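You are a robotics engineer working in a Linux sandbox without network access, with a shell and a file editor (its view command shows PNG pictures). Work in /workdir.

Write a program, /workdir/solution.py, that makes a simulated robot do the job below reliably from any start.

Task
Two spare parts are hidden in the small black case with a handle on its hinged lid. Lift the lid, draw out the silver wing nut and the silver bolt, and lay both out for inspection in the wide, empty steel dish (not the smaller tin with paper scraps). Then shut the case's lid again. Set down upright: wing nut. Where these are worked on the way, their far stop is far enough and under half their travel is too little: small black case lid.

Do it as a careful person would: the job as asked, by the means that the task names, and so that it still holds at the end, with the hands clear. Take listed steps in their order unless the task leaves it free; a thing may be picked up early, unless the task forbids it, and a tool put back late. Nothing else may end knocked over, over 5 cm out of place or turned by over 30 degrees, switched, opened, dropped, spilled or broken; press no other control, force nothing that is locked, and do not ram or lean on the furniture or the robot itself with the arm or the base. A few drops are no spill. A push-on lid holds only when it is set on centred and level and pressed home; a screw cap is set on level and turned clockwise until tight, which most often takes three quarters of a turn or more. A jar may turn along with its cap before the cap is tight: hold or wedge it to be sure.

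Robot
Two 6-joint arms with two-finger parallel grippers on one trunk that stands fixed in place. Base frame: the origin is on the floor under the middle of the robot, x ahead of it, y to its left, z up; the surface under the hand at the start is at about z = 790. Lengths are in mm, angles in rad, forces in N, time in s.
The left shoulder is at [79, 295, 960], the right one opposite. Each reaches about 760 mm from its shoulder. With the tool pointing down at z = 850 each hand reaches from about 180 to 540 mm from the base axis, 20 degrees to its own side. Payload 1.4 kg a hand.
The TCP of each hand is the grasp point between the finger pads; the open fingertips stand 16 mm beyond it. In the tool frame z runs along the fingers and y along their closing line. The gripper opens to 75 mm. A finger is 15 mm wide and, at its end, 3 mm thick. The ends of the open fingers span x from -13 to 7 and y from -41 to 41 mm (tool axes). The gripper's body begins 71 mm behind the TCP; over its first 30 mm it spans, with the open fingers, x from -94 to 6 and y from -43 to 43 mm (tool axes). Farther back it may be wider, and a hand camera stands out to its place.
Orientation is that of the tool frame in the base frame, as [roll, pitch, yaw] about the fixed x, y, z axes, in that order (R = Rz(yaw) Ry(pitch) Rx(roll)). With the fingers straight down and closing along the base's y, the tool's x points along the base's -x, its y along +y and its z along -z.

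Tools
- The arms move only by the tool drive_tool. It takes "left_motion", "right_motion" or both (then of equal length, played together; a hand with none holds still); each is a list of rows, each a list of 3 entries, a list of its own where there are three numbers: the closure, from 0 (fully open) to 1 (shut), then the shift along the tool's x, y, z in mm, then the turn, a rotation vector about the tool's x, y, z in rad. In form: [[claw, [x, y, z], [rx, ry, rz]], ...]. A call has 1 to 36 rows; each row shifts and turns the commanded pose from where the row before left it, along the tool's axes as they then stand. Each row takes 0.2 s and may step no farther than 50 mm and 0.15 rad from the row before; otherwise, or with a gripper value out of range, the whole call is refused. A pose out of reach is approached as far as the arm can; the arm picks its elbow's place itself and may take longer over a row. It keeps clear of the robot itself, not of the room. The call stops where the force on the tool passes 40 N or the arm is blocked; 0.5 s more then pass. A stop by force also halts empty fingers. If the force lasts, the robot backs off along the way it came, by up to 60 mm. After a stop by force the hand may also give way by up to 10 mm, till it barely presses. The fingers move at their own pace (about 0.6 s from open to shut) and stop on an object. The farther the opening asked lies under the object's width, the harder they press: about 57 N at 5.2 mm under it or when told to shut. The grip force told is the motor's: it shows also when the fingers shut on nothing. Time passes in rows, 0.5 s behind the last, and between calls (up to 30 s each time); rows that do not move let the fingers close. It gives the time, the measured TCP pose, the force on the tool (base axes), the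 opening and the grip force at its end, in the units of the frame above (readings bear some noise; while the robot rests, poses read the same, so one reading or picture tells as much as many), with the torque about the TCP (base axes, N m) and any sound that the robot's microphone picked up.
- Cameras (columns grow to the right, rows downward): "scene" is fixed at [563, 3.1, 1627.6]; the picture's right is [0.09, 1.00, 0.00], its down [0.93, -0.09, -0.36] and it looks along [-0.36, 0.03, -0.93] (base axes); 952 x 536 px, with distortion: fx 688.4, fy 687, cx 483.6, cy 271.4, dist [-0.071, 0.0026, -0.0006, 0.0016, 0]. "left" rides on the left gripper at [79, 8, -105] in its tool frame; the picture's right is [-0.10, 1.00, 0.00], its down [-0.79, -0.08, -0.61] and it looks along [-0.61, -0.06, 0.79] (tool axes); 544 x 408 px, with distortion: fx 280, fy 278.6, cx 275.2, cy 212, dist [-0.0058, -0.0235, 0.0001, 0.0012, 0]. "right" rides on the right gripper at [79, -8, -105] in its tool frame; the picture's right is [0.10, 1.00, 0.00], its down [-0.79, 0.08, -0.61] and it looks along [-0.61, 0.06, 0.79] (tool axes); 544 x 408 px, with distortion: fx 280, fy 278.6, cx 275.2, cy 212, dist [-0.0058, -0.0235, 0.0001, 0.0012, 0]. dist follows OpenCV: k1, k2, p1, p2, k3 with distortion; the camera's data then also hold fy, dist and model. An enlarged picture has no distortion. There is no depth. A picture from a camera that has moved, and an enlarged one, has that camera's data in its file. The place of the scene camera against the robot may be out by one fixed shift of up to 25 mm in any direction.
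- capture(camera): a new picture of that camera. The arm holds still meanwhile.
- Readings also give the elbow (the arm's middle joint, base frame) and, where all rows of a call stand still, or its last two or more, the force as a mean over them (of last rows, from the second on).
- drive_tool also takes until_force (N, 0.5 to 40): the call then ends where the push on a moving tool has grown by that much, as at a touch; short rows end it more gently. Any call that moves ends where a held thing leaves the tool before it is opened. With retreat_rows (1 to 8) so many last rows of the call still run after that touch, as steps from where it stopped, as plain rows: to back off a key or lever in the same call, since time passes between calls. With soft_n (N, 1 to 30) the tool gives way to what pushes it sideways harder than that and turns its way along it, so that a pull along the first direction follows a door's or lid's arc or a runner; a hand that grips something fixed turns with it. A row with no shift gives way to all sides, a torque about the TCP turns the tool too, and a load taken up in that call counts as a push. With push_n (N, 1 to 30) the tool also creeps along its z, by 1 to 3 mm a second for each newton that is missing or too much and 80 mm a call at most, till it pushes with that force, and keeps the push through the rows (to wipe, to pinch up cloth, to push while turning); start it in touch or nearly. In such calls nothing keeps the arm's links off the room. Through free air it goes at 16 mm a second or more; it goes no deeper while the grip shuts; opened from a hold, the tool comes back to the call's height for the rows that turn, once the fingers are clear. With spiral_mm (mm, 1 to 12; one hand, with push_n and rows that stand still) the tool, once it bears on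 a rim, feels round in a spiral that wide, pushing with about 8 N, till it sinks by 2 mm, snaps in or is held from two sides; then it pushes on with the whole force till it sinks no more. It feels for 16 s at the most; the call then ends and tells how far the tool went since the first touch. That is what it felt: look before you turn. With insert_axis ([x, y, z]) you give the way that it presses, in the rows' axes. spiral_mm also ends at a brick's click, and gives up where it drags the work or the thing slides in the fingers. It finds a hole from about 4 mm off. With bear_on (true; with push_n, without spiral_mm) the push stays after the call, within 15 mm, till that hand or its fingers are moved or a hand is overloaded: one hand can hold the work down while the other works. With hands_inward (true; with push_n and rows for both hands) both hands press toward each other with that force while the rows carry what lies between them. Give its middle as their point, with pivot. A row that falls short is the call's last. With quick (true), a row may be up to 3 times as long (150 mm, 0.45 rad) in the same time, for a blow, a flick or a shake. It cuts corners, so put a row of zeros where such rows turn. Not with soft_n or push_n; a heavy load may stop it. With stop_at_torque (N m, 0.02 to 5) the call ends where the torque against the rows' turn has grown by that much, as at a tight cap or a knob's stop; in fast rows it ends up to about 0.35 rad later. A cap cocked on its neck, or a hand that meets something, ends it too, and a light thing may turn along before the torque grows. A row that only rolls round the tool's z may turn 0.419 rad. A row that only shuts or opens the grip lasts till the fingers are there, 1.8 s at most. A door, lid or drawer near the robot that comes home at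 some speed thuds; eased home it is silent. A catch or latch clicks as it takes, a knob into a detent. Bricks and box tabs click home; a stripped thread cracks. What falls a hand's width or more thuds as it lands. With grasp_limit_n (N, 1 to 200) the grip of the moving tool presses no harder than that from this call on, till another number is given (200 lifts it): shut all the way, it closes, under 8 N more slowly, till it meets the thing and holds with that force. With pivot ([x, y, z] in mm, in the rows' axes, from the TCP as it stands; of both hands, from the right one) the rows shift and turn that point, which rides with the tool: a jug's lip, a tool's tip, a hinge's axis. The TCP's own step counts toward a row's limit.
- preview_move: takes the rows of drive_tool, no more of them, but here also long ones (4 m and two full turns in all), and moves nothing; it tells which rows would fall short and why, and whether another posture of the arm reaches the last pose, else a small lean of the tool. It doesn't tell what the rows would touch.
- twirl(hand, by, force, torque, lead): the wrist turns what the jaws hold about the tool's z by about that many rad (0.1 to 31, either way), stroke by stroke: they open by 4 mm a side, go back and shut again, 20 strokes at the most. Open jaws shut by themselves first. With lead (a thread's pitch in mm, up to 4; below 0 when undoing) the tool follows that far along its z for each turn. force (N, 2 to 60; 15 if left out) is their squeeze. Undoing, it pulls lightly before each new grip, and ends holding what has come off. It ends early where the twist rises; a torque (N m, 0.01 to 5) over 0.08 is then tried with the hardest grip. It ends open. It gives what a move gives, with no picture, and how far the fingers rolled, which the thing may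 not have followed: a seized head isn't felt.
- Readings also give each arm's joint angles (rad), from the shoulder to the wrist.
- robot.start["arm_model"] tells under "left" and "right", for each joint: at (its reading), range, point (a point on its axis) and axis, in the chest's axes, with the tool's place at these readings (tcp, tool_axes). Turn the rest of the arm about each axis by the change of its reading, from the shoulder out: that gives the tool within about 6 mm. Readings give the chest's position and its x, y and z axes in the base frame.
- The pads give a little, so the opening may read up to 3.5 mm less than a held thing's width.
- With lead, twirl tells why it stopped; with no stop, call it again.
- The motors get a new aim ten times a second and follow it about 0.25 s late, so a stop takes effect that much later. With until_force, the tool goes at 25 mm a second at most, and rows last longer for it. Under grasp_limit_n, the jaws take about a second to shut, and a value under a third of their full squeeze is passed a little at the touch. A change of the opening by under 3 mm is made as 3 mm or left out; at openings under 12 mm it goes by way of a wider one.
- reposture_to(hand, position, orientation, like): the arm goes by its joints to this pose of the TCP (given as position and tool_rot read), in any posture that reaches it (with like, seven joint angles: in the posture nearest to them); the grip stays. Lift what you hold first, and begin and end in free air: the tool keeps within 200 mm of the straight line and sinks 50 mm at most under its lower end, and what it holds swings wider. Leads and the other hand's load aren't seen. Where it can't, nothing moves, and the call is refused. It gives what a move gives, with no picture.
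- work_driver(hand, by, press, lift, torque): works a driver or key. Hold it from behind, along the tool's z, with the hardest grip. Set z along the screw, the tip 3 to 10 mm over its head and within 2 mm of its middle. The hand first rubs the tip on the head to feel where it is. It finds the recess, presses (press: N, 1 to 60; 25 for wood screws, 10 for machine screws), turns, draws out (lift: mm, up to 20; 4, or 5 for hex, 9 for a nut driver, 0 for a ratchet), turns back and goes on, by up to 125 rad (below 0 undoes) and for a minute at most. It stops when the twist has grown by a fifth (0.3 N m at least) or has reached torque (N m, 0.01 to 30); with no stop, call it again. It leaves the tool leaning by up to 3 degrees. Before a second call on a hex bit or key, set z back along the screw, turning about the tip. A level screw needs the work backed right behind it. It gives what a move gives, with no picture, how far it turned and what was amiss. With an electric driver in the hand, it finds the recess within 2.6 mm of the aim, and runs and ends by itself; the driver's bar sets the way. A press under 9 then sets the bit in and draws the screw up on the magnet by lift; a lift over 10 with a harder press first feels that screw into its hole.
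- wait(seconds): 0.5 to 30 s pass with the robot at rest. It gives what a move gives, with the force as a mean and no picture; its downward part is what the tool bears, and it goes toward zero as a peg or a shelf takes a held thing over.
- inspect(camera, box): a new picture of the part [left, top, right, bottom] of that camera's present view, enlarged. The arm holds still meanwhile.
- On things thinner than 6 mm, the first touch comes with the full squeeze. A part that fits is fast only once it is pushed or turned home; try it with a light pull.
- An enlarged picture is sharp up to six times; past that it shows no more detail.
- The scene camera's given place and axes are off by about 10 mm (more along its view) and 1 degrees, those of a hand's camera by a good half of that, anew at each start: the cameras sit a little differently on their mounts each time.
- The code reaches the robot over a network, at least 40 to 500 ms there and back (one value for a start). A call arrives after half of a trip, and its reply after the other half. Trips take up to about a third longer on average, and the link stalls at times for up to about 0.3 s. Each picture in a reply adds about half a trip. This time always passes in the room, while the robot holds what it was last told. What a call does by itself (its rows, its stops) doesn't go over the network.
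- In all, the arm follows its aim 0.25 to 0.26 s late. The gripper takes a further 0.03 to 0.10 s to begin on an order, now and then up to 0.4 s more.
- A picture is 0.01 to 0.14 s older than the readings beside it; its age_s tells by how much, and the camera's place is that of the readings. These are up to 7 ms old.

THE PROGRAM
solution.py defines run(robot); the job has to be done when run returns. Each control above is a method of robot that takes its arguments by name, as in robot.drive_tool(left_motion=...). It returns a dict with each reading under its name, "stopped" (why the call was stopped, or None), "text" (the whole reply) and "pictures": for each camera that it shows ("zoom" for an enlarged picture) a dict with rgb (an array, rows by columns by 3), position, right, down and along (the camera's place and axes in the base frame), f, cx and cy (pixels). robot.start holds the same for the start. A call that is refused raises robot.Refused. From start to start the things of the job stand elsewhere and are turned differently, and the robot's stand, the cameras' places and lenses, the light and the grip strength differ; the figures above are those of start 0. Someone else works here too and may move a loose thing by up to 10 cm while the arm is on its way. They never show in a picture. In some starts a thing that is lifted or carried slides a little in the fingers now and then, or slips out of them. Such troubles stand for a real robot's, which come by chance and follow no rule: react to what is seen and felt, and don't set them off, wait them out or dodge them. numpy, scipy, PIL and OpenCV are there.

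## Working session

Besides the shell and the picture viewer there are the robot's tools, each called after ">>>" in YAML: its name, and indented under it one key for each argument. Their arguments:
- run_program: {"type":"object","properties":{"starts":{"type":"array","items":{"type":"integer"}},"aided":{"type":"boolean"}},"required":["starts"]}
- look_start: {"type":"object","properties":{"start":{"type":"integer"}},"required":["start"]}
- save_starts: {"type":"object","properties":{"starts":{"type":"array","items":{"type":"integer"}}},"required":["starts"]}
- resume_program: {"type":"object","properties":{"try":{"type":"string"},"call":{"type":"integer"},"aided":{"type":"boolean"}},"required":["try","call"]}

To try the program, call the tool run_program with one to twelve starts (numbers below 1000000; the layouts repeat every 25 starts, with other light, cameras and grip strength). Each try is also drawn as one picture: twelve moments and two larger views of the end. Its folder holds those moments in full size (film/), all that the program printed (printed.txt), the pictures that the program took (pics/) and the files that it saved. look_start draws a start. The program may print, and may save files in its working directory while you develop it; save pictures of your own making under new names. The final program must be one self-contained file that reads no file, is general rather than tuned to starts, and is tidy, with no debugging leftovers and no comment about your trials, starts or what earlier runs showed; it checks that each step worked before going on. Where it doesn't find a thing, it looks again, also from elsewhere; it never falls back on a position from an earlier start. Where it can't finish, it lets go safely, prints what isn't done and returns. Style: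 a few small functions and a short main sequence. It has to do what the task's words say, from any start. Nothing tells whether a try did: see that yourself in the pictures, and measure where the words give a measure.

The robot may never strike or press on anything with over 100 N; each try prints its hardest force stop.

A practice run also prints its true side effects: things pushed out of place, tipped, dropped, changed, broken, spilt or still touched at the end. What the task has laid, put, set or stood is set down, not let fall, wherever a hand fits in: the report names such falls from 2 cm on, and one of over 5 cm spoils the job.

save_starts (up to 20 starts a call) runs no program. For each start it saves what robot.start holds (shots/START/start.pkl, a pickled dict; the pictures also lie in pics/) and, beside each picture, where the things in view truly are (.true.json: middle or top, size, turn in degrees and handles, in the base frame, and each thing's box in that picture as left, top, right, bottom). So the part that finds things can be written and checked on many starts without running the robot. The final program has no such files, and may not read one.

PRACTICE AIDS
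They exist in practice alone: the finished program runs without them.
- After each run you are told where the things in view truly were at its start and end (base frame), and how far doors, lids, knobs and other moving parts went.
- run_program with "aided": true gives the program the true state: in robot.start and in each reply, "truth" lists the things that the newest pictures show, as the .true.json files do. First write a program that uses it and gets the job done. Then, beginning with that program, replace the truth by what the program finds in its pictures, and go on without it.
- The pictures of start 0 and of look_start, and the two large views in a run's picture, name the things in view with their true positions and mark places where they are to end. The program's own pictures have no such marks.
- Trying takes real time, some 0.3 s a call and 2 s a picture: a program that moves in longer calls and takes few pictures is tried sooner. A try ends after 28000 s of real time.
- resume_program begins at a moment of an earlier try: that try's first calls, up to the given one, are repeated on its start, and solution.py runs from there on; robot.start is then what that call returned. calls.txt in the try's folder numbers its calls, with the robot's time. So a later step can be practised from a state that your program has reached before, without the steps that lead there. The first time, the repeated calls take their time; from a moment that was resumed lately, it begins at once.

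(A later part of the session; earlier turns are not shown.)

View /workdir/dev/m.png

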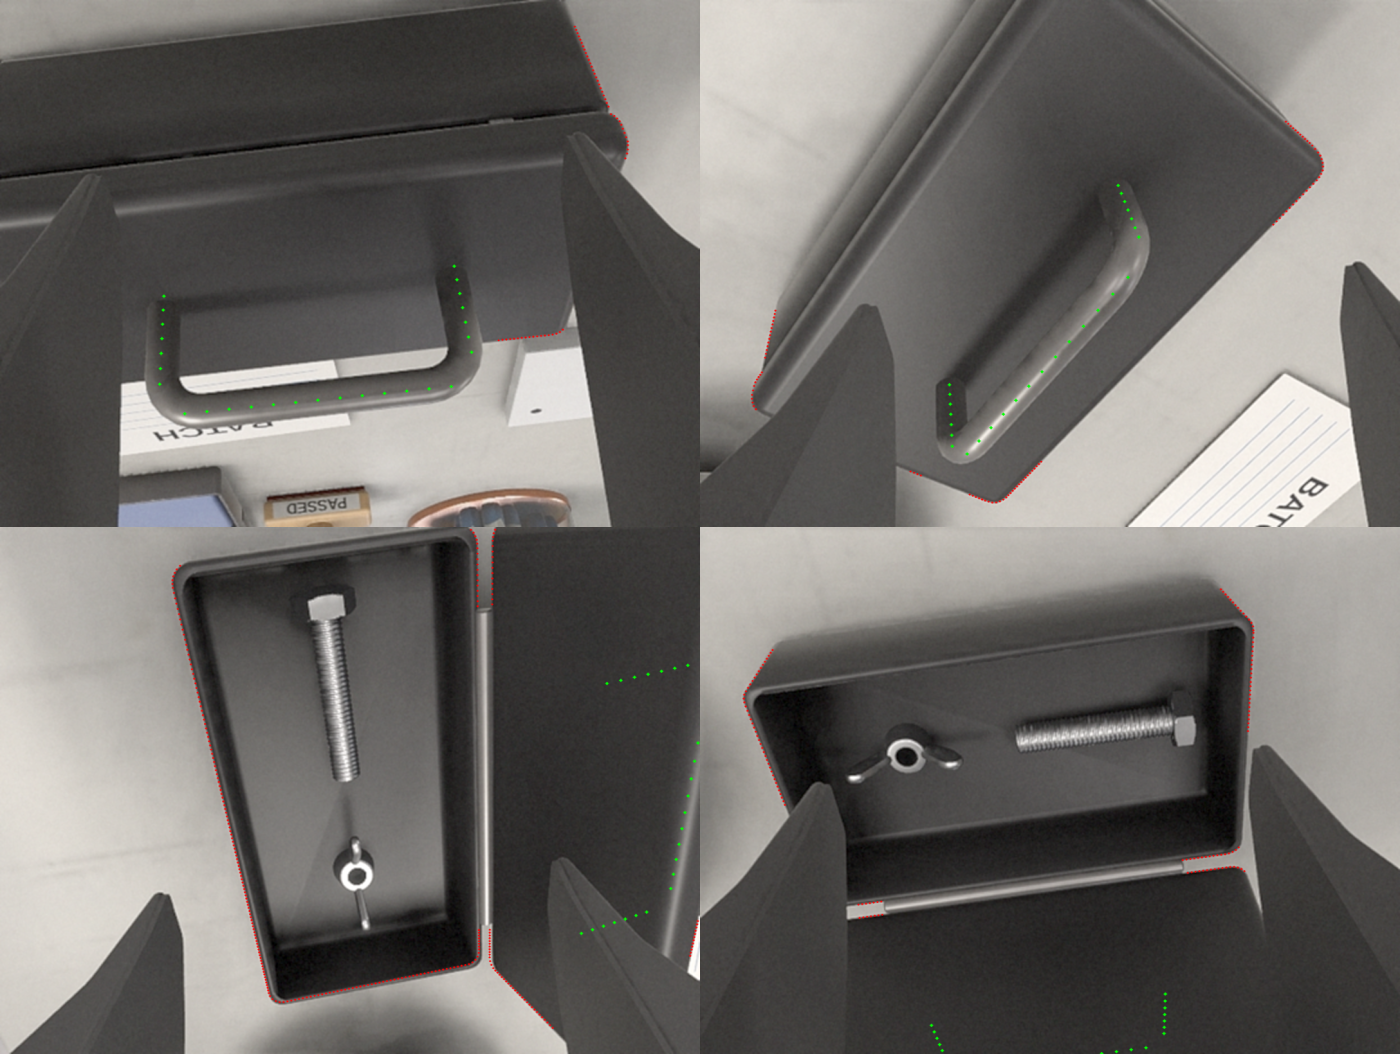

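```bash
cd /workdir && ls -la . src dev runs shots | head -120 && cat src/motion.py src/vision.py
```

```text
.:
total 44
drwxr-xr-x  8 agent agent 4096 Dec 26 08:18 .
drwxr-xr-x 22 root  root  4096 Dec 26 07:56 ..
drwxr-xr-x  2 agent agent 4096 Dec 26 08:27 dev
drwxr-xr-x  2 agent agent 4096 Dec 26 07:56 pics
drwxr-xr-x  8 agent agent 4096 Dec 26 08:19 runs
drwxr-xr-x 17 agent agent 4096 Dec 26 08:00 shots
-rw-r--r--  1 agent agent 8055 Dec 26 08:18 solution.py
drwxr-xr-x  2 agent agent 4096 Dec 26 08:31 src
drwxr-xr-x  3 agent agent 4096 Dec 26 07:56 start0

dev:
total 1788
drwxr-xr-x 2 agent agent    4096 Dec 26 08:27 .
drwxr-xr-x 8 agent agent    4096 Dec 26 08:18 ..
-rw-r--r-- 1 agent agent    2185 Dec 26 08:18 arm1.py
-rw-r--r-- 1 agent agent     915 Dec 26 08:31 base.py
-rw-r--r-- 1 agent agent     906 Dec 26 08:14 cam.py
-rw-r--r-- 1 agent agent    1920 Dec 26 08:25 fing.py
-rw-r--r-- 1 agent agent    4140 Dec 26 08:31 fitcase.py
-rw-r--r-- 1 agent agent    1685 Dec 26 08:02 kin.py
-rw-r--r-- 1 agent agent    1887 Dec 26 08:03 lib0.py
-rw-r--r-- 1 agent agent     180 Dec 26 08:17 lib1.py
-rw-r--r-- 1 agent agent 1765650 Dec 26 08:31 m.png
-rw-r--r-- 1 agent agent     738 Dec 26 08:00 mont.py
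-rw-r--r-- 1 agent agent     408 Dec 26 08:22 show.py
-rw-r--r-- 1 agent agent     793 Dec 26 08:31 t.py
-rw-r--r-- 1 agent agent     962 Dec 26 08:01 truth.py

runs:
total 32
drwxr-xr-x 8 agent agent 4096 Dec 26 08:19 .
drwxr-xr-x 8 agent agent 4096 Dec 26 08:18 ..
drwxr-xr-x 4 agent agent 4096 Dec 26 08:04 002_start0
drwxr-xr-x 4 agent agent 4096 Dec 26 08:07 003_start0
drwxr-xr-x 4 agent agent 4096 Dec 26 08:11 004_start0
drwxr-xr-x 4 agent agent 4096 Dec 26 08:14 005_start0
drwxr-xr-x 4 agent agent 4096 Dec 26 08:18 006_start0
drwxr-xr-x 4 agent agent 4096 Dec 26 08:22 007_start0

shots:
total 68
drwxr-xr-x 17 agent agent 4096 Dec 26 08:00 .
drwxr-xr-x  8 agent agent 4096 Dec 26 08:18 ..
drwxr-xr-x  3 agent agent 4096 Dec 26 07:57 0
drwxr-xr-x  3 agent agent 4096 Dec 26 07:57 1
drwxr-xr-x  3 agent agent 4096 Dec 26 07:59 10
drwxr-xr-x  3 agent agent 4096 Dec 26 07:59 11
drwxr-xr-x  3 agent agent 4096 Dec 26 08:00 12
drwxr-xr-x  3 agent agent 4096 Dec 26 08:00 13
drwxr-xr-x  3 agent agent 4096 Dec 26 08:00 14
drwxr-xr-x  3 agent agent 4096 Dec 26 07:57 2
drwxr-xr-x  3 agent agent 4096 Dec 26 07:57 3
drwxr-xr-x  3 agent agent 4096 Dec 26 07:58 4
drwxr-xr-x  3 agent agent 4096 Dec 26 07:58 5
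drwxr-xr-x  3 agent agent 4096 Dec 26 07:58 6
drwxr-xr-x  3 agent agent 4096 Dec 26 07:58 7
drwxr-xr-x  3 agent agent 4096 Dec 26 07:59 8
drwxr-xr-x  3 agent agent 4096 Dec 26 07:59 9

src:
total 32
drwxr-xr-x 2 agent agent 4096 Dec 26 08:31 .
drwxr-xr-x 8 agent agent 4096 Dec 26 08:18 ..
-rw-r--r-- 1 agent agent 4250 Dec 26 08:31 case.py
-rw-r--r-- 1 agent agent 2182 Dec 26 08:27 fingers.py
-rw-r--r-- 1 agent agent 3718 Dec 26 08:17 motion.py
-rw-r--r-- 1 agent agent 6569 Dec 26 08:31 vision.py
# ---------------------------------------------------------------- poses

DOWN = np.diag([-1.0, 1.0, -1.0])


def turn(axis, degrees):
    """Pose that turns about one axis."""
    return pose(rotation=Rot.from_euler(axis, degrees, degrees=True).as_matrix())


def pose(position=(0, 0, 0), rotation=np.eye(3)):
    T = np.eye(4)
    T[:3, :3], T[:3, 3] = rotation, position
    return T


def shift(x=0.0, y=0.0, z=0.0):
    return pose((x, y, z))


def twist(v):
    """Pose from a shift and a rotation vector."""
    return pose(v[:3], Rot.from_rotvec(v[3:6]).as_matrix())


def apply(T, points):
    return np.asarray(points, float) @ T[:3, :3].T + T[:3, 3]


def rotvec(R):
    return cv2.Rodrigues(np.ascontiguousarray(R))[0].ravel()


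def heading(T):
    """Degrees by which a frame's x axis is turned about the vertical."""
    return float(np.degrees(np.arctan2(T[1, 0], T[0, 0])))


def tool_at(position, yaw=0.0, pitch=0.0):
    """Tool pointing down, turned by yaw about z, then leaned by pitch about y."""
    return pose(position) @ turn("y", pitch) @ turn("z", yaw) @ pose(rotation=DOWN)


def between(A, B, step=30.0, angle=0.12):
    """Evenly spaced poses from behind A up to B."""
    way, spin = B[:3, 3] - A[:3, 3], Rot.from_matrix(A[:3, :3].T @ B[:3, :3]).as_rotvec()
    n = int(max(1, np.ceil(np.linalg.norm(way) / step), np.ceil(np.linalg.norm(spin) / angle)))
    return [pose(A[:3, 3] + way * k / n, A[:3, :3] @ Rot.from_rotvec(spin * k / n).as_matrix())
            for k in range(1, n + 1)]


# ---------------------------------------------------------------- arms

class Trouble(Exception):
    """A step did not work out."""


class Chain:
    """Kinematics of one arm, to keep every command inside the joints' ranges."""

    def __init__(self, start, side):
        model = start["arm_model"][side]
        chest = pose(start["chest position"], np.array(start["chest axes"]).T)
        self.used = [i for i, (low, high) in enumerate(model["range"]) if high > low]
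        axes = np.array(model["axis"])[self.used] @ chest[:3, :3].T
        self.axes = axes / np.linalg.norm(axes, axis=1)[:, None]
        self.points = apply(chest, model["point"])[self.used]
        self.zero = np.array(model["at"])[self.used]
        self.low, self.high = np.array(model["range"])[self.used].T
        tool_axes = Rot.from_matrix(np.array(model["tool_axes"]).T).as_matrix()
        self.tool = chest @ pose(model["tcp"], tool_axes)

    def forward(self, q):
        T, axes, points = np.eye(4), [], []
        for axis, point, angle in zip(self.axes, self.points, q - self.zero):
            axes.append(T[:3, :3] @ axis)
            points.append(apply(T, point))
            R = cv2.Rodrigues(axis * angle)[0]
            T = T @ pose(point - R @ point, R)
        T, axes = T @ self.tool, np.array(axes)
        return T, np.vstack([np.cross(axes, T[:3, 3] - np.array(points)).T, 200 * axes.T])

    def solve(self, goal, q=None, margin=0.06):
        """Joint angles for a pose, or None where it is out of reach."""
        q = self.zero if q is None else q
        for _ in range(40):
            T, J = self.forward(q)
            miss = np.r_[goal[:3, 3] - T[:3, 3], 200 * rotvec(goal[:3, :3] @ T[:3, :3].T)]
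            if np.linalg.norm(miss) < 0.2:
                return q
            step = np.linalg.solve(J.T @ J + 4 * np.eye(len(q)), J.T @ miss)
            step *= min(1, 0.5 / np.abs(step).max())
            q = np.clip(q + step, self.low + margin, self.high - margin)
        return None

    def follows(self, poses, q=None, margin=0.06):
        for T in poses:
            q = self.solve(T, q, margin)
            if q is None:
                return False
        return True
# ---------------------------------------------------------------- pictures

class View:
    """A picture freed of lens distortion, with its camera's pose in the base frame."""

    def __init__(self, picture, mount=np.eye(4)):
        axes = np.array([picture["right"], picture["down"], picture["along"]], float).T
        self.given = pose(picture["position"], Rot.from_matrix(axes).as_matrix())
        self.camera = self.given @ mount
        f = picture["f"]
        self.K = np.array([[f, 0, picture["cx"]], [0, picture.get("fy", f), picture["cy"]], [0, 0, 1]])
        rgb = np.asarray(picture["rgb"], np.float32)
        self.clear = np.ones(rgb.shape[:2], np.float32)
        if picture.get("dist") is not None:
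            maps = cv2.initUndistortRectifyMap(self.K, np.array(picture["dist"], float), None, self.K,
                                               rgb.shape[1::-1], cv2.CV_32FC1)
            rgb = cv2.remap(rgb, *maps, cv2.INTER_CUBIC, borderMode=cv2.BORDER_REPLICATE)
            self.clear = cv2.remap(self.clear, *maps, cv2.INTER_NEAREST)
        self.rgb, self.grey = rgb, rgb.mean(axis=2)
        self.tool = None

    def project(self, points):
        local = (np.asarray(points, float) - self.camera[:3, 3]) @ self.camera[:3, :3]
        return local[..., :2] / np.maximum(local[..., 2:], 1.0) * self.K[[0, 1], [0, 1]] + self.K[:2, 2]

    def on_plane(self, pixels, frame, height=0.0):
        """Where the rays of these pixels meet a level plane of a frame, in that frame."""
        eye = inv(frame) @ self.camera
        flat = (np.asarray(pixels, float) - self.K[:2, 2]) / self.K[[0, 1], [0, 1]]
        rays = flat @ eye[:3, :2].T + eye[:3, 2]
        return eye[:3, 3] + rays * (height - eye[2, 3]) / rays[..., 2:]

    def scale(self, point):
        """Pixels per mm at a point."""
        return self.K[0, 0] / max((point - self.camera[:3, 3]) @ self.camera[:3, 2], 1.0)

    def hide(self, points, margin=2.0):
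        """Mark what lies behind a convex body as not visible."""
        self.clear = self.clear * (1 - self.cover(points, margin))

    def cover(self, points, margin=0.0):
        mask = np.zeros(self.grey.shape, np.uint8)
        hull = cv2.convexHull(np.clip(self.project(points), -2e4, 2e4).astype(np.float32))
        hull = np.round(hull * 16).astype(np.int32)
        cv2.fillConvexPoly(mask, hull, 1, shift=4)
        if margin:
            width = int(np.ceil(2 * margin * self.scale(np.mean(points, axis=0))))
            cv2.polylines(mask, [hull], True, 1, min(width, 200), shift=4)
        return mask

    def from_above(self, frame, xs, ys, height=0.0):
        """The picture laid onto a level plane of a frame: brightness and visibility, [x, y]."""
        grid = np.stack(np.broadcast_arrays(xs[:, None], ys[None], height), -1)
        pixels = self.project(apply(frame, grid))
        return sample(self.grey, pixels), sample(self.clear, pixels) > 0.99


def sample(image, pixels):
    """Image values at any pixel positions; zero outside."""
    flat = np.clip(np.reshape(pixels, (-1, 2)), -9, 9999).astype(np.float32)
    rows = np.pad(flat, ((0, 1024 - len(flat) % 1024), (0, 0))).reshape(-1, 1024, 2)
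    values = cv2.remap(image, rows, None, cv2.INTER_LINEAR).reshape((-1,) + image.shape[2:])
    return values[:len(flat)].reshape(np.shape(pixels)[:-1] + image.shape[2:])


def along_line(view, points, gap):
    """Points every few pixels along a line in space, with the line's normals in the picture."""
    pixels = view.project(points)
    run = np.r_[0, np.cumsum(np.linalg.norm(np.diff(pixels, axis=0), axis=1) + 1e-9)]
    at = np.arange(gap / 2, min(run[-1], 2e4), gap)
    k = np.searchsorted(run, at) - 1
    share = ((at - run[k]) / (run[k + 1] - run[k]))[:, None]
    way = (pixels[k + 1] - pixels[k]) / (run[k + 1] - run[k])[:, None]
    return points[k] * (1 - share) + points[k + 1] * share, way[:, ::-1] * [1, -1]


def outline(view, points, gap=4.0):
    """Points on the outline of a convex body, with outward normals in the picture."""
    order = cv2.convexHull(view.project(points).astype(np.float32), returnPoints=False).ravel()
    return along_line(view, points[np.r_[order, order[0]]], gap)


def find_steps(view, pixels, normals, reach):
    """How far along each normal the picture steps from dark to light, and how clear the step is."""
    steps = np.arange(-reach - 2, reach + 2.01, 0.5)
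    lines = pixels[:, None] + steps[:, None] * normals[:, None]
    side = normals[:, None, ::-1] * [1, -1]
    profile = sum(sample(view.grey, lines + k * side) for k in (-1, 0, 1)) / 3
    rise = gaussian_filter1d(profile, 1.6, axis=1, order=1, mode="nearest")
    rise *= sample(view.clear, lines) > 0.99
    merit = rise / (np.roll(profile, 4, axis=1) + 25) * np.exp(-0.5 * (steps / (reach + 1)) ** 2)
    row = np.arange(len(pixels))
    k = 4 + merit[:, 4:-4].argmax(axis=1)
    for _ in range(2):
        k += (rise[row, k + 1] > rise[row, k]).astype(int) - (rise[row, k - 1] > rise[row, k])
    a, b, c = rise[row, k - 1], rise[row, k], rise[row, k + 1]
    peak = np.clip(0.5 * (a - c) / np.minimum(a - 2 * b + c, -1e-6), -1, 1)
    return steps[k] + 0.5 * peak, np.clip(b / 4 - 0.3, 0, 1) * (np.minimum(a, c) > 0)


def fit_edges(view, edges, spread, reaches, finder=find_steps):
    """Fit a model to the edges of a picture.

    edges(v) gives, for the model's parameters v, a function from parameters to points in space
    and those points' normals in the picture; spread says how far each parameter may stray.
    Returns the parameters and the share of the points that lie on an edge.
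    """
    spread = np.array(spread, float)
    v, share = np.zeros(len(spread)), 0.0
    for reach in reaches:
        points, normals = edges(v)
        pixels = view.project(points(v))
        seen = sample(view.clear, pixels) > 0.99
        if seen.sum() < 20:
            return v, 0.0
        offset, weight = finder(view, pixels, normals, reach)
        J = np.stack([((view.project(points(v + d)) - pixels) * normals).sum(1) / 0.01
                      for d in np.diag(0.01 * spread)], axis=1)
        step = np.zeros(len(v))
        for loose in (reach, reach / 2, reach / 4, reach / 4, reach / 6, reach / 6):
            w = seen * weight / (1 + ((offset - J @ step) / loose) ** 2) ** 2 / (0.5 + reach / 4) ** 2
            step = np.linalg.solve(J.T @ (J * w[:, None]) + np.eye(len(v)), J.T @ (w * offset) - v / spread)
        v = v + step * spread
        share = np.mean((np.abs(offset - J @ step) < 1.0)[seen] & (weight[seen] > 0))
    return v, share
```

```bash
cd /workdir && cat src/fingers.py src/case.py dev/base.py dev/lib1.py dev/arm1.py dev/show.py dev/mont.py && cat solution.py | tail -80
```

```text
# ---------------------------------------------------------------- the hand in its own picture

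# A finger's outline as its camera sees it: x, y outward from the pad, z (tool frame).
FINGER = np.array([[6.5, 21.2, -44.5], [6.5, 7.8, -12.5], [6.5, 2.5, 16], [6.5, 0.2, 16], [-3.5, 0.2, 16],
                   [-8.5, 0.2, 12.5], [-17.4, 0.3, 1.2], [-29.5, 1, -11.2], [-40.7, 1.8, -24.5]])
TIP = 16.0


def finger(opening, side, points=FINGER):
    return (points + [0, opening / 2, 0]) * [1, side, 1]


def hide_hand(view, opening):
    root = np.r_[FINGER[:2], FINGER[6:], [[6.5, 0, -60], [6.5, 30, -64], [-70, 0, -60], [-70, 28, -60]]]
    for side in (-1, 1):
        view.hide(apply(view.tool, finger(opening, side, FINGER[1:7])), 1.5)
        view.hide(apply(view.tool, finger(opening, side, root)), 1.5)
    view.hide(apply(view.tool, [[x, y, z] for x in (-20, 15) for y in (-70, 70) for z in (-90, -64)]))


def step_score(view, pixels, normals, gap):
    """How much lighter the picture is just outside an outline than just inside it, from 0 to 1."""
    light, dark = (sample(view.grey, pixels + k * gap * normals) for k in (1, -1))
    seen = np.minimum(*(sample(view.clear, pixels + k * gap * normals) for k in (1, -1))) > 0.99
    step = np.clip(np.log((light + 10) / (dark + 10)) / 0.7, -1, 1)
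    return (step * seen).sum(-1) / (seen.sum(-1) + 0.25 * seen.shape[-1])


def fit_mount(view, opening):
    """The hand camera's true pose in the tool frame, from the outline of the fingers."""
    lines = [along_line(view, apply(view.tool, finger(opening, side)[::-side]), 3.0) for side in (-1, 1)]
    points, normals = (np.vstack(part) for part in zip(*lines))
    local = apply(inv(view.camera), points)
    tries = np.mgrid[-14:15:2, -14:15:2, -20:21:4].reshape(3, -1).T
    pixels = view.project(apply(view.camera, local + tries[:, None]))
    first = shift(*tries[step_score(view, pixels, normals, 3).argmax()])

    def placed(v):
        return apply(view.camera @ twist(v) @ first, local)

    v, share = fit_edges(view, lambda v: (placed, normals), [6, 6, 6, 0.01, 0.01, 0.01], (6, 4, 2, 2))
    return inv(view.tool) @ view.camera @ inv(twist(v) @ first), share
# ---------------------------------------------------------------- the case

# Case frame: origin in the middle of its foot, x toward the hinge, z up.
HINGE = np.array([41.0, 0.0, 36.0])
HANDLE = np.array([0.0, 0.0, 78.0])
LID_EDGE = np.array([-41.0, 0.0, 41.0])
CASE_FLOOR = 4.0


def rounded_block(half_x, half_y, low, high, corner, low_edge, high_edge):
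    """Points on a block with rounded corners and edges."""
    points = []
    for z, edge, up in ((low, low_edge, 1), (high, high_edge, -1)):
        for b in np.linspace(0, np.pi / 2, 4):
            radius = corner - edge * (1 - np.sin(b))
            for a in np.radians(np.arange(7.5, 360, 15)):
                points.append([np.sign(np.cos(a)) * (half_x - corner) + radius * np.cos(a),
                               np.sign(np.sin(a)) * (half_y - corner) + radius * np.sin(a),
                               z + up * edge * (1 - np.cos(b))])
    return np.array(points)


def block(xs, ys, zs):
    return np.array([[x, y, z] for x in xs for y in ys for z in zs], float)


BASE = rounded_block(40.2, 69.9, 0, 35.9, 4, 2, 0)
LID = rounded_block(41, 71.2, 35.8, 46.5, 4.6, 2.5, 3.6)
BARS = [block((-4, 4), ys, zs) for ys, zs in (((-40, 40), (72, 82)), ((-40, -30), (46, 80)), ((30, 40), (46, 80)))]
BARREL = block((38, 46), (-48, 48), (31, 41))


def lid_frame(angle):
    return shift(*HINGE) @ turn("y", angle) @ shift(*-HINGE)


def case_outline(view, frame, angle):
    """Visible outline points of base and lid, each in its own frame, and their normals."""
    lid = frame @ lid_frame(angle)
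    small = view.cover(apply(frame, BARREL), 1)
    for bar in BARS:
        small |= view.cover(apply(lid, bar), 1)
    found = []
    for own, body, other in ((frame, BASE, apply(lid, LID)), (lid, LID, apply(frame, BASE))):
        points, normals = outline(view, apply(own, body), max(2.0, 3 * view.scale(frame[:3, 3])))
        free = sample((small | view.cover(other, 2)).astype(np.float32), view.project(points)) < 0.01
        found.append((apply(inv(own), points[free]), normals[free]))
    return found[0][0], found[1][0], np.vstack([found[0][1], found[1][1]])


def fit_case(view, frame, angles, search=16.0, yaws=(0,)):
    """Pose of the case and angle of its lid near a guess, and the share of its outline that fits."""
    mm = view.scale(frame[:3, 3])
    moves = np.mgrid[-search:search + 1:4, -search:search + 1:4, 0:1].reshape(3, -1).T
    tries = []
    for angle in angles:
        for yaw in yaws:
            turned = frame @ turn("z", yaw)
            base, lid, normals = case_outline(view, turned, angle)
            points = np.vstack([base, apply(lid_frame(angle), lid)])
            score = step_score(view, view.project(apply(turned, points + moves[:, None])), normals, max(2, 4 * mm))
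            tries.append((score.max(), turned @ shift(*moves[score.argmax()]), angle))
    _, frame, angle = max(tries, key=lambda t: t[0])

    def edges(v):
        base, lid, normals = case_outline(view, frame @ twist(v), angle + v[6])
        return (lambda u: apply(frame @ twist(u), np.vstack([base, apply(lid_frame(angle + u[6]), lid)]))), normals

    reaches = [max(2, round(r * mm)) for r in (7, 5, 3, 2, 1, 1)]
    v, share = fit_edges(view, edges, [8, 8, 5, 0.04, 0.04, 0.06, 5 if len(angles) > 1 else 0.3], reaches)
    return frame @ twist(v), angle + v[6], share


def search_case(view, table):
    """The shut case anywhere on the table, or None."""
    xs, ys = np.arange(200, 700, 2.0), np.arange(-450, 500, 2.0)
    grey, seen = view.from_above(np.eye(4), xs, ys, table + 40)
    dark = (seen & (grey < 0.55 * np.percentile(grey[seen], 65))).astype(np.uint8)
    dark = cv2.morphologyEx(cv2.morphologyEx(dark, cv2.MORPH_CLOSE, np.ones((5, 5))), cv2.MORPH_OPEN, np.ones((7, 7)))
    fits = []
    for blob in cv2.findContours(dark, cv2.RETR_EXTERNAL, cv2.CHAIN_APPROX_NONE)[0]:
        if 5000 < 4 * cv2.contourArea(blob) < 24000:
            (j, i), _, _ = cv2.minAreaRect(blob)
            frame, _, share = fit_case(view, shift(xs[0] + 2 * i, ys[0] + 2 * j, table), [0], 32, range(-48, 49, 8))
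            fits.append((share, frame))
    share, frame = max(fits, key=lambda f: f[0], default=(0, None))
    return (frame if share > 0.6 else None), share
import sys,pickle,glob,os
exec(open('/workdir/dev/lib1.py').read())
from scipy.ndimage import gaussian_filter1d
from mont import mont
from truth import truth,start
exec(open('/workdir/src/motion.py').read())
exec(open('/workdir/src/vision.py').read())
def canvas(view,k=2,gamma=0.7):
    im=(255*(np.clip(view.rgb[...,::-1],0,255)/255)**gamma).astype(np.uint8)
    return cv2.resize(im,None,fx=k,fy=k,interpolation=cv2.INTER_CUBIC)
def dots(im,px,col,k=2,r=1):
    for u in np.reshape(px,(-1,2)):
        if np.abs(u).max()<5000: cv2.circle(im,tuple(int(round(v*16)) for v in (u+.5)*k-.5),int(r*16),col,-1,cv2.LINE_AA,4)
exec(open('/workdir/src/fingers.py').read())
exec(open('/workdir/src/case.py').read())
def draw_case(v,C,a,k=2):
    im=canvas(v,k); b,l,n=case_outline(v,C,a); px=v.project(apply(C,np.vstack([b,apply(lid_frame(a),l)])))
    ok=sample(v.clear,px)>.99; dots(im,px[ok],(0,0,255),k,1.5); return im
import numpy as np, cv2, pickle, json
from scipy.spatial.transform import Rotation as Rot
from numpy.linalg import inv
np.set_printoptions(precision=2,suppress=True,linewidth=160)
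def things(r):
    return {x['name']:x for x in (r.get('truth') or [])}
SHOTS=[]
class Arm:
    def __init__(s,robot,side):
        s.robot=robot; s.side=side; s.r=robot.start; s.aim=s.read(); s.claw=0.; s.chain=Chain(robot.start,side)
    def read(s): return pose(s.r[s.side+'_position'],Rot.from_euler('xyz',s.r[s.side+'_tool_rot']).as_matrix())
    def go(s,*wps,opening=None,step=30,quiet=True,**kw):
        if opening is not None: s.claw=1-opening/75
        path=[s.aim]
        for T in wps or [s.aim]*3: path+=between(path[-1],T,step)
        if not s.chain.follows(path[1:],margin=0.03): print('UNREACHABLE',path[-1][:3,3]); return False
        rows=[]
        for A,B in zip(path,path[1:]):
            D=inv(A)@B; rows.append([s.claw,D[:3,3].tolist(),rotvec(D[:3,:3]).tolist()])
        for i in range(0,len(rows),36):
            s.r=s.robot.drive_tool(**{s.side+'_motion':rows[i:i+36]},**kw)
            if s.r['stopped']: break
        s.aim=path[-1]; r=s.r
        if not quiet or r['stopped']: print(s.side,'cmd',s.aim[:3,3],'err',s.read()[:3,3]-s.aim[:3,3],'F',r[s.side+'_force'],'open',r[s.side+'_opening'],'gf',r[s.side+'_gripper_force'],'stop',r['stopped'])
        if r['stopped']: s.aim=s.read()
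        return True
    def snap(s,tag,box=None,cam=None):
        cam=cam or s.side
        r=s.robot.capture(camera=cam) if box is None else s.robot.inspect(camera=cam,box=box)
        pic=r
        SHOTS.append(dict(tag=tag,side=s.side,cam=cam,pic=list(r['pictures'].values())[0],tool=s.read(),aim=s.aim,q=s.r[s.side+'_joint angles'],opening=s.r[s.side+'_opening'],truth=things(r)))
        pickle.dump(SHOTS,open('shots.pkl','wb'))
        T=things(r); print(tag,[(k,v.get('now'),v['centre']) for k,v in T.items() if 'case' in k])
        return T
    def zoom(s,tag,P,half):
        p=SHOTS[-1]['pic']; full=[x for x in SHOTS if x['cam']==s.side and 'dist' in x['pic']][-1]['pic']
        d=np.array(P)-full['position']; q=np.array([d@full['right'],d@full['down'],d@full['along']])
        u,v=q[0]/q[2]*280+275,q[1]/q[2]*280+212; h=max(half/q[2]*280,34)
        return s.snap(tag,[int(max(0,u-h*4/3)),int(max(0,v-h)),int(min(544,u+h*4/3)),int(min(408,v+h))])
import pickle,sys,cv2
from mont import mont
S=pickle.load(open(sys.argv[1],'rb'))
idx=eval(sys.argv[2]); ims=[]
for i in idx:
    im=S[i]['pic']['rgb'][...,::-1].copy(); cv2.putText(im,f"{i} {S[i]['tag']}",(5,18),0,.6,(0,255,255),1); ims.append(im)
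mont(ims,'m.png',int(sys.argv[3]),int(sys.argv[4])); print(len(S),[(i,s['tag'],s['pic']['rgb'].shape[:2]) for i,s in enumerate(S)] if len(sys.argv)>5 else '')
import sys, cv2, numpy as np
def mont(files, out, cols=3, w=634):
    ims=[]
    for f in files:
        im=cv2.imread(f) if isinstance(f,str) else f
        h=int(im.shape[0]*w/im.shape[1])
        im=cv2.resize(im,(w,h),interpolation=cv2.INTER_AREA if w<im.shape[1] else cv2.INTER_CUBIC)
        if isinstance(f,str): cv2.putText(im,f[-40:],(5,15),0,0.45,(0,255,255),1)
        ims.append(im)
    H=max(i.shape[0] for i in ims)
    ims=[np.pad(i,((0,H-i.shape[0]),(0,0),(0,0))) for i in ims]
    while len(ims)%cols: ims.append(np.zeros_like(ims[0]))
    cv2.imwrite(out,np.vstack([np.hstack(ims[i:i+cols]) for i in range(0,len(ims),cols)]))
if __name__=='__main__':
    mont(sys.argv[4:],sys.argv[1],int(sys.argv[2]),int(sys.argv[3]))
            if np.linalg.norm(miss) < 0.2:
                return q
            step = np.linalg.solve(J.T @ J + 4 * np.eye(len(q)), J.T @ miss)
            step *= min(1, 0.5 / np.abs(step).max())
            q = np.clip(q + step, self.low + margin, self.high - margin)
        return None

    def follows(self, poses, q=None, margin=0.06):
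        for T in poses:
            q = self.solve(T, q, margin)
            if q is None:
                return False
        return True
def things(r):
    return {x['name']:x for x in (r.get('truth') or [])}
SHOTS=[]
class Arm:
    def __init__(s,robot,side):
        s.robot=robot; s.side=side; s.r=robot.start; s.aim=s.read(); s.claw=0.; s.chain=Chain(robot.start,side)
    def read(s): return pose(s.r[s.side+'_position'],Rot.from_euler('xyz',s.r[s.side+'_tool_rot']).as_matrix())
    def go(s,*wps,opening=None,step=30,quiet=True,**kw):
        if opening is not None: s.claw=1-opening/75
        path=[s.aim]
        for T in wps or [s.aim]*3: path+=between(path[-1],T,step)
        if not s.chain.follows(path[1:],margin=0.03): print('UNREACHABLE',path[-1][:3,3]); return False
        rows=[]
        for A,B in zip(path,path[1:]):
            D=inv(A)@B; rows.append([s.claw,D[:3,3].tolist(),rotvec(D[:3,:3]).tolist()])
        for i in range(0,len(rows),36):
            s.r=s.robot.drive_tool(**{s.side+'_motion':rows[i:i+36]},**kw)
            if s.r['stopped']: break
        s.aim=path[-1]; r=s.r
        if not quiet or r['stopped']: print(s.side,'cmd',s.aim[:3,3],'err',s.read()[:3,3]-s.aim[:3,3],'F',r[s.side+'_force'],'open',r[s.side+'_opening'],'gf',r[s.side+'_gripper_force'],'stop',r['stopped'])
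        if r['stopped']: s.aim=s.read()
        return True
    def snap(s,tag,box=None,cam=None):
        cam=cam or s.side
        r=s.robot.capture(camera=cam) if box is None else s.robot.inspect(camera=cam,box=box)
        pic=r
        SHOTS.append(dict(tag=tag,side=s.side,cam=cam,pic=list(r['pictures'].values())[0],tool=s.read(),aim=s.aim,q=s.r[s.side+'_joint angles'],opening=s.r[s.side+'_opening'],truth=things(r)))
        pickle.dump(SHOTS,open('shots.pkl','wb'))
        T=things(r); print(tag,[(k,v.get('now'),v['centre']) for k,v in T.items() if 'case' in k])
        return T
    def zoom(s,tag,P,half):
        p=SHOTS[-1]['pic']; full=[x for x in SHOTS if x['cam']==s.side and 'dist' in x['pic']][-1]['pic']
        d=np.array(P)-full['position']; q=np.array([d@full['right'],d@full['down'],d@full['along']])
        u,v=q[0]/q[2]*280+275,q[1]/q[2]*280+212; h=max(half/q[2]*280,34)
        return s.snap(tag,[int(max(0,u-h*4/3)),int(max(0,v-h)),int(min(544,u+h*4/3)),int(min(408,v+h))])
def run(robot):
    T=things(robot.start); l=T['small black case lid']; h=np.array(l['handles'][0]); pv=np.array(l['pivot']); c=np.array(T['small black case']['centre']); d=np.array(T['steel parts dish']['centre'])
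    L=Arm(robot,'left'); R=Arm(robot,'right')
    R.go(tool_at((300,-330,960)))
    L.go(tool_at((330,330,900)))
    for o in (75,50,25,0):
        L.go(opening=o); L.snap('fingers%d'%o)
    L.go(opening=75)
    for off,yaw,pitch in [((-30,0,60),0,0),((-70,0,10),0,-20),((0,10,50),-90,0),((-40,0,40),-90,-45),((-20,30,50),-45,-10)]:
        if L.go(tool_at(h+off,yaw,pitch)): L.snap('shut'); L.zoom('shut',c+[0,0,25],70)
    def at(a,back=3):
        return shift(*pv)@turn('y',a)@shift(*(h-pv))@turn('y',-a)@tool_at((0,0,0),-90,-45+a*0.47)@shift(z=-back)
    L.go(at(0,60),opening=30); L.go(at(0),step=15); L.go(opening=16)
    L.go(*[at(a) for a in range(4,88,4)]); L.snap('cage')
    L.go(at(84,15),opening=22,step=5); L.go(shift(10)@at(84,70)@turn('x',-20),step=10); T=L.snap('ajar'); a0=T['small black case lid']['now']
    def edge(a,back=0):
        return shift(*pv)@turn('y',a)@shift(-82,0,8)@turn('y',-a)@tool_at((0,0,0),-90,-20)@shift(z=-back)
    L.go(edge(a0,45),opening=34); L.snap('above edge'); L.go(edge(a0),step=15); L.snap('edge')
    L.go(*[edge(a) for a in np.linspace(a0,106,6)]); L.snap('edge')
    L.go(edge(104,50),step=15); L.snap('open')
    L.go(tool_at(h+[-50,0,80],-90,-10),opening=75)
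    for off,yaw,pitch in [((-10,0,50),-90,-10),((-10,-30,0),-90,-10),((-40,0,50),-45,-10),((-40,0,50),0,0)]:
        if L.go(tool_at(h+off,yaw,pitch)):
            T=L.snap('open'); L.zoom('open',c+[0,0,25],80)
            for k,v in T.items():
                if 'nut' in k or 'bolt' in k: L.zoom(k,v['centre'],30); print(v)
    L.go(tool_at((330,250,960)))
    L.snap('open',cam='scene')
    R.go(tool_at(d+[-20,0,100]))
    R.snap('dish'); R.zoom('dish',d,80)
    R.go(tool_at(d+[-60,0,50],0,-15))
    R.snap('dish'); R.zoom('dish',d,80)
```

```bash
cd /workdir/dev && cat t.py fitcase.py truth.py && python3 show.py ../runs/007_start0/shots.pkl "[8,9,20,21,22,23,24,25,26,27,37,38]" 4 480
```

```text
from base import *
S=pickle.load(open('../runs/007_start0/shots.pkl','rb'))
v=View(S[0]['pic']); v.tool=S[0]['tool']; M,sh=fit_mount(v,75); ims=[]
for i in (5,11,21,25):
    s=S[i]
    v=View(s['pic']); v.tool=s['tool']; v.camera=v.tool@M; hide_hand(v,s['opening'])
    c=s['truth']['small black case']; C0=shift(*c['centre'][:2],790)@turn('z',c['yaw']+90); ang=s['truth']['small black case lid']['now']
    C,a,sh=fit_case(v,C0,[ang],24); ims.append(draw_case(v,C,a))
for i in (0,3):
    s=start(i); c=truth(i)['small black case']['centre']; v=View(s['pictures']['scene'])
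    C,a,sh=fit_case(v,shift(*c[:2],790),[0],40,range(-48,49,8)); u=(v.project(C[:3,3])*4).astype(int); print(sh,C[:3,3],c)
    ims.append(draw_case(v,C,a,4)[u[1]-240:u[1]+240,u[0]-400:u[0]+400])
mont(ims,'m.png',2,750)
from base import *
from scipy.optimize import least_squares
S=pickle.load(open('../runs/007_start0/shots.pkl','rb'))
v=View(S[0]['pic']); v.tool=S[0]['tool']; M,sh=fit_mount(v,75); print(M[:3,3],sh)
def ring(hx,hy,r,z,n=6):
    a=np.linspace(0,np.pi/2,n); out=[]
    for k,(sx,sy) in enumerate([(1,1),(-1,1),(-1,-1),(1,-1)]):
        out.append(np.c_[sx*(hx-r)+r*np.cos(a+k*np.pi/2),sy*(hy-r)+r*np.sin(a+k*np.pi/2),np.full(n,z)])
    return np.vstack(out)
names='fx fy tx ty rc rf lx ly lo z0 z1 lrc r0 r1 px pz top'.split()
g0=np.array([40,70,40,70,4,2,41,71,0,38,47,5,2,4,41,36,36.]); gs=np.array([2,2,.3,.02,3,2,2,2,2,3,3,3,2,2,.5,.5,.3])
import functools
def bodies(g,ang): return bod(tuple(g),ang)
@functools.lru_cache(200)
def bod(g,ang):
    fx,fy,tx,ty,rc,rf,lx,ly,lo,z0,z1,lrc,r0,r1,px,pz,top=g
    A=np.linspace(0,np.pi/2,4)
    base=np.vstack([ring(fx-rf*(1-np.sin(a)),fy-rf*(1-np.sin(a)),max(rc-rf*(1-np.sin(a)),.1),rf*(1-np.cos(a))) for a in A]+[ring(tx,ty,rc,top)])
    lid=np.vstack([ring(lx-r*(1-np.sin(a)),ly-r*(1-np.sin(a)),max(lrc-r*(1-np.sin(a)),.1),z+s*r*(1-np.cos(a))) for a in A for r,z,s in((r0,z0,1),(r1,z1,-1))])+[lo,0,0]
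    H=shift(px,0,pz)@turn('y',ang)@shift(-px,0,-pz)
    return base,apply(H,lid),H
def edgepts(view,C,g,ang):
    B=bodies(g,ang); out=[]
    hand=apply(C@B[2],[[x,y,z] for x in(-4,4) for y in(-40,40) for z in(46,82)])
    hinge=apply(C,[[x,y,z] for x in(38,46) for y in(-48,48) for z in(31,41)])
    for k in(0,1):
        P=apply(C,B[k]); px=view.project(P); o=cv2.convexHull(px.astype(np.float32),returnPoints=False).ravel(); o=np.r_[o,o[0]]
        px=px[o]; run=np.r_[0,np.cumsum(np.linalg.norm(np.diff(px,axis=0),axis=1)+1e-9)]; at=np.arange(1,run[-1],3); j=np.searchsorted(run,at)-1; f=((at-run[j])/(run[j+1]-run[j]))[:,None]
        n=((px[j+1]-px[j])/(run[j+1]-run[j])[:,None])[:,::-1]*[1,-1]; u=view.project(P[o[j]]*(1-f)+P[o[j+1]]*f)
        m=(1-view.cover(apply(C,B[1-k]),0 if k else 1))*(1-view.cover(hand,1))*(1-view.cover(hinge,1))*view.clear
        ok=(sample(m.astype(np.float32),u+n*1.5)>.99)&((B[k][o[j]]*(1-f)+B[k][o[j+1]]*f)[:,2]>5)
        out.append((k,o[j][ok],o[j+1][ok],f[ok],n[ok]))
    return out
def pts(E,C,g,ang):
    B=bodies(g,ang); return apply(C,np.vstack([B[k][a]*(1-f)+B[k][b]*f for k,a,b,f,n in E]))
V=[]
for i,s in enumerate(S):
    if s['cam']!='left' or s['tag'] not in('shut','open','ajar','above edge'): continue
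    v=View(s['pic']); v.tool=s['tool']; v.camera=v.tool@M; hide_hand(v,s['opening'])
    c=s['truth']['small black case']; C=shift(*c['centre'][:2],790)@turn('z',c['yaw']+90); ang=s['truth']['small black case lid']['now']
    V.append([i,v,fit_case(v,C,[ang],24)[0],ang,C.copy()])
g=g0.copy()
for it,reach in enumerate([10,8,6,4,3,2,2]):
    D=[]
    for i,v,C,ang,C0 in V:
        E=edgepts(v,C,g,ang); n=np.vstack([e[4] for e in E]); u=v.project(pts(E,C,g,ang)); off,w=find_steps(v,u,n,reach); D.append((E,n,u+n*off[:,None],w))
    free=it>=1
    def res(x):
        gg=g+x[:len(g)]*free; r=[(gg-g0)/gs*.5+x[:len(g)]*(not free)]
        for k,((i,v,C,ang,C0),(E,n,t,w)) in enumerate(zip(V,D)):
            y=x[len(g)+6*k:][:6]; r.append(((v.project(pts(E,C@twist(y),gg,ang))-t)*n).sum(1)*w); r.append(y*[.1,.1,.1,20,20,20]*(reach/8))
        return np.concatenate(r)
    r=least_squares(res,np.zeros(len(g)+6*len(V)),loss='cauchy',f_scale=reach/5,x_scale='jac',max_nfev=6)
    g=g+r.x[:len(g)]*free
    for k,q in enumerate(V): q[2]=q[2]@twist(r.x[len(g)+6*k:][:6])
    print(it,np.median(np.abs(r.fun)))
print(dict(zip(names,g.round(2).tolist())))
ims=[]
for (i,v,C,ang,C0),(E,n,t,w) in zip(V,D):
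    true_tool=C0@inv(C)@v.tool; e=((v.project(pts(E,C,g,ang))-t)*n).sum(1)
    print(i,'true-read',true_tool[:3,3]-v.tool[:3,3],np.degrees(rotvec(true_tool[:3,:3]@v.tool[:3,:3].T)),len(e),np.median(np.abs(e)).round(2))
    if i in(7,13,21,33):
        im=canvas(v,2); dots(im,v.project(pts(E,C,g,ang)),(0,0,255)); H=C@bodies(g,ang)[2]
        dots(im,v.project(apply(H,[[x,y,78+z] for y in range(-30,31,5) for x,z in((0,0),)]+[[0,y,z] for y in(-36,36) for z in range(46,74,4)])),(0,255,0),2,2); ims.append(im)
mont(ims,'m.png',2,700)
import json,glob,pickle,sys
import numpy as np
def truth(i):
    d={}
    for c in ['scene','left','right']:
        for t in json.load(open(f'/workdir/shots/{i}/pics/000_{c}.true.json'))['things']:
            d.setdefault(t['name'],t)
    return d
def start(i): return pickle.load(open(f'/workdir/shots/{i}/start.pkl','rb'))
if __name__=='__main__':
  for i in range(15):
    d=truth(i); s=start(i)
    l=d['small black case lid']; c=d['small black case']; di=d['steel parts dish']; sd=d.get('screw dish')
    print(i,'case',c['centre'],c['size'],c['yaw'],'lid',l['centre'],l['handles'],l['axis'],l['pivot'],l['shut_open'])
    print('    dish',di['centre'],di['size'],sd['top'],sd['size'],'L',s['left_position'],'R',s['right_position'],'cam',s['pictures']['scene']['position'],s['pictures']['scene']['f'],s['pictures']['scene']['rgb'].shape, s['pictures']['left']['f'],s['pictures']['left']['rgb'].shape, s['chest position'])
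    print('    ',[k for k in d])
41 
```

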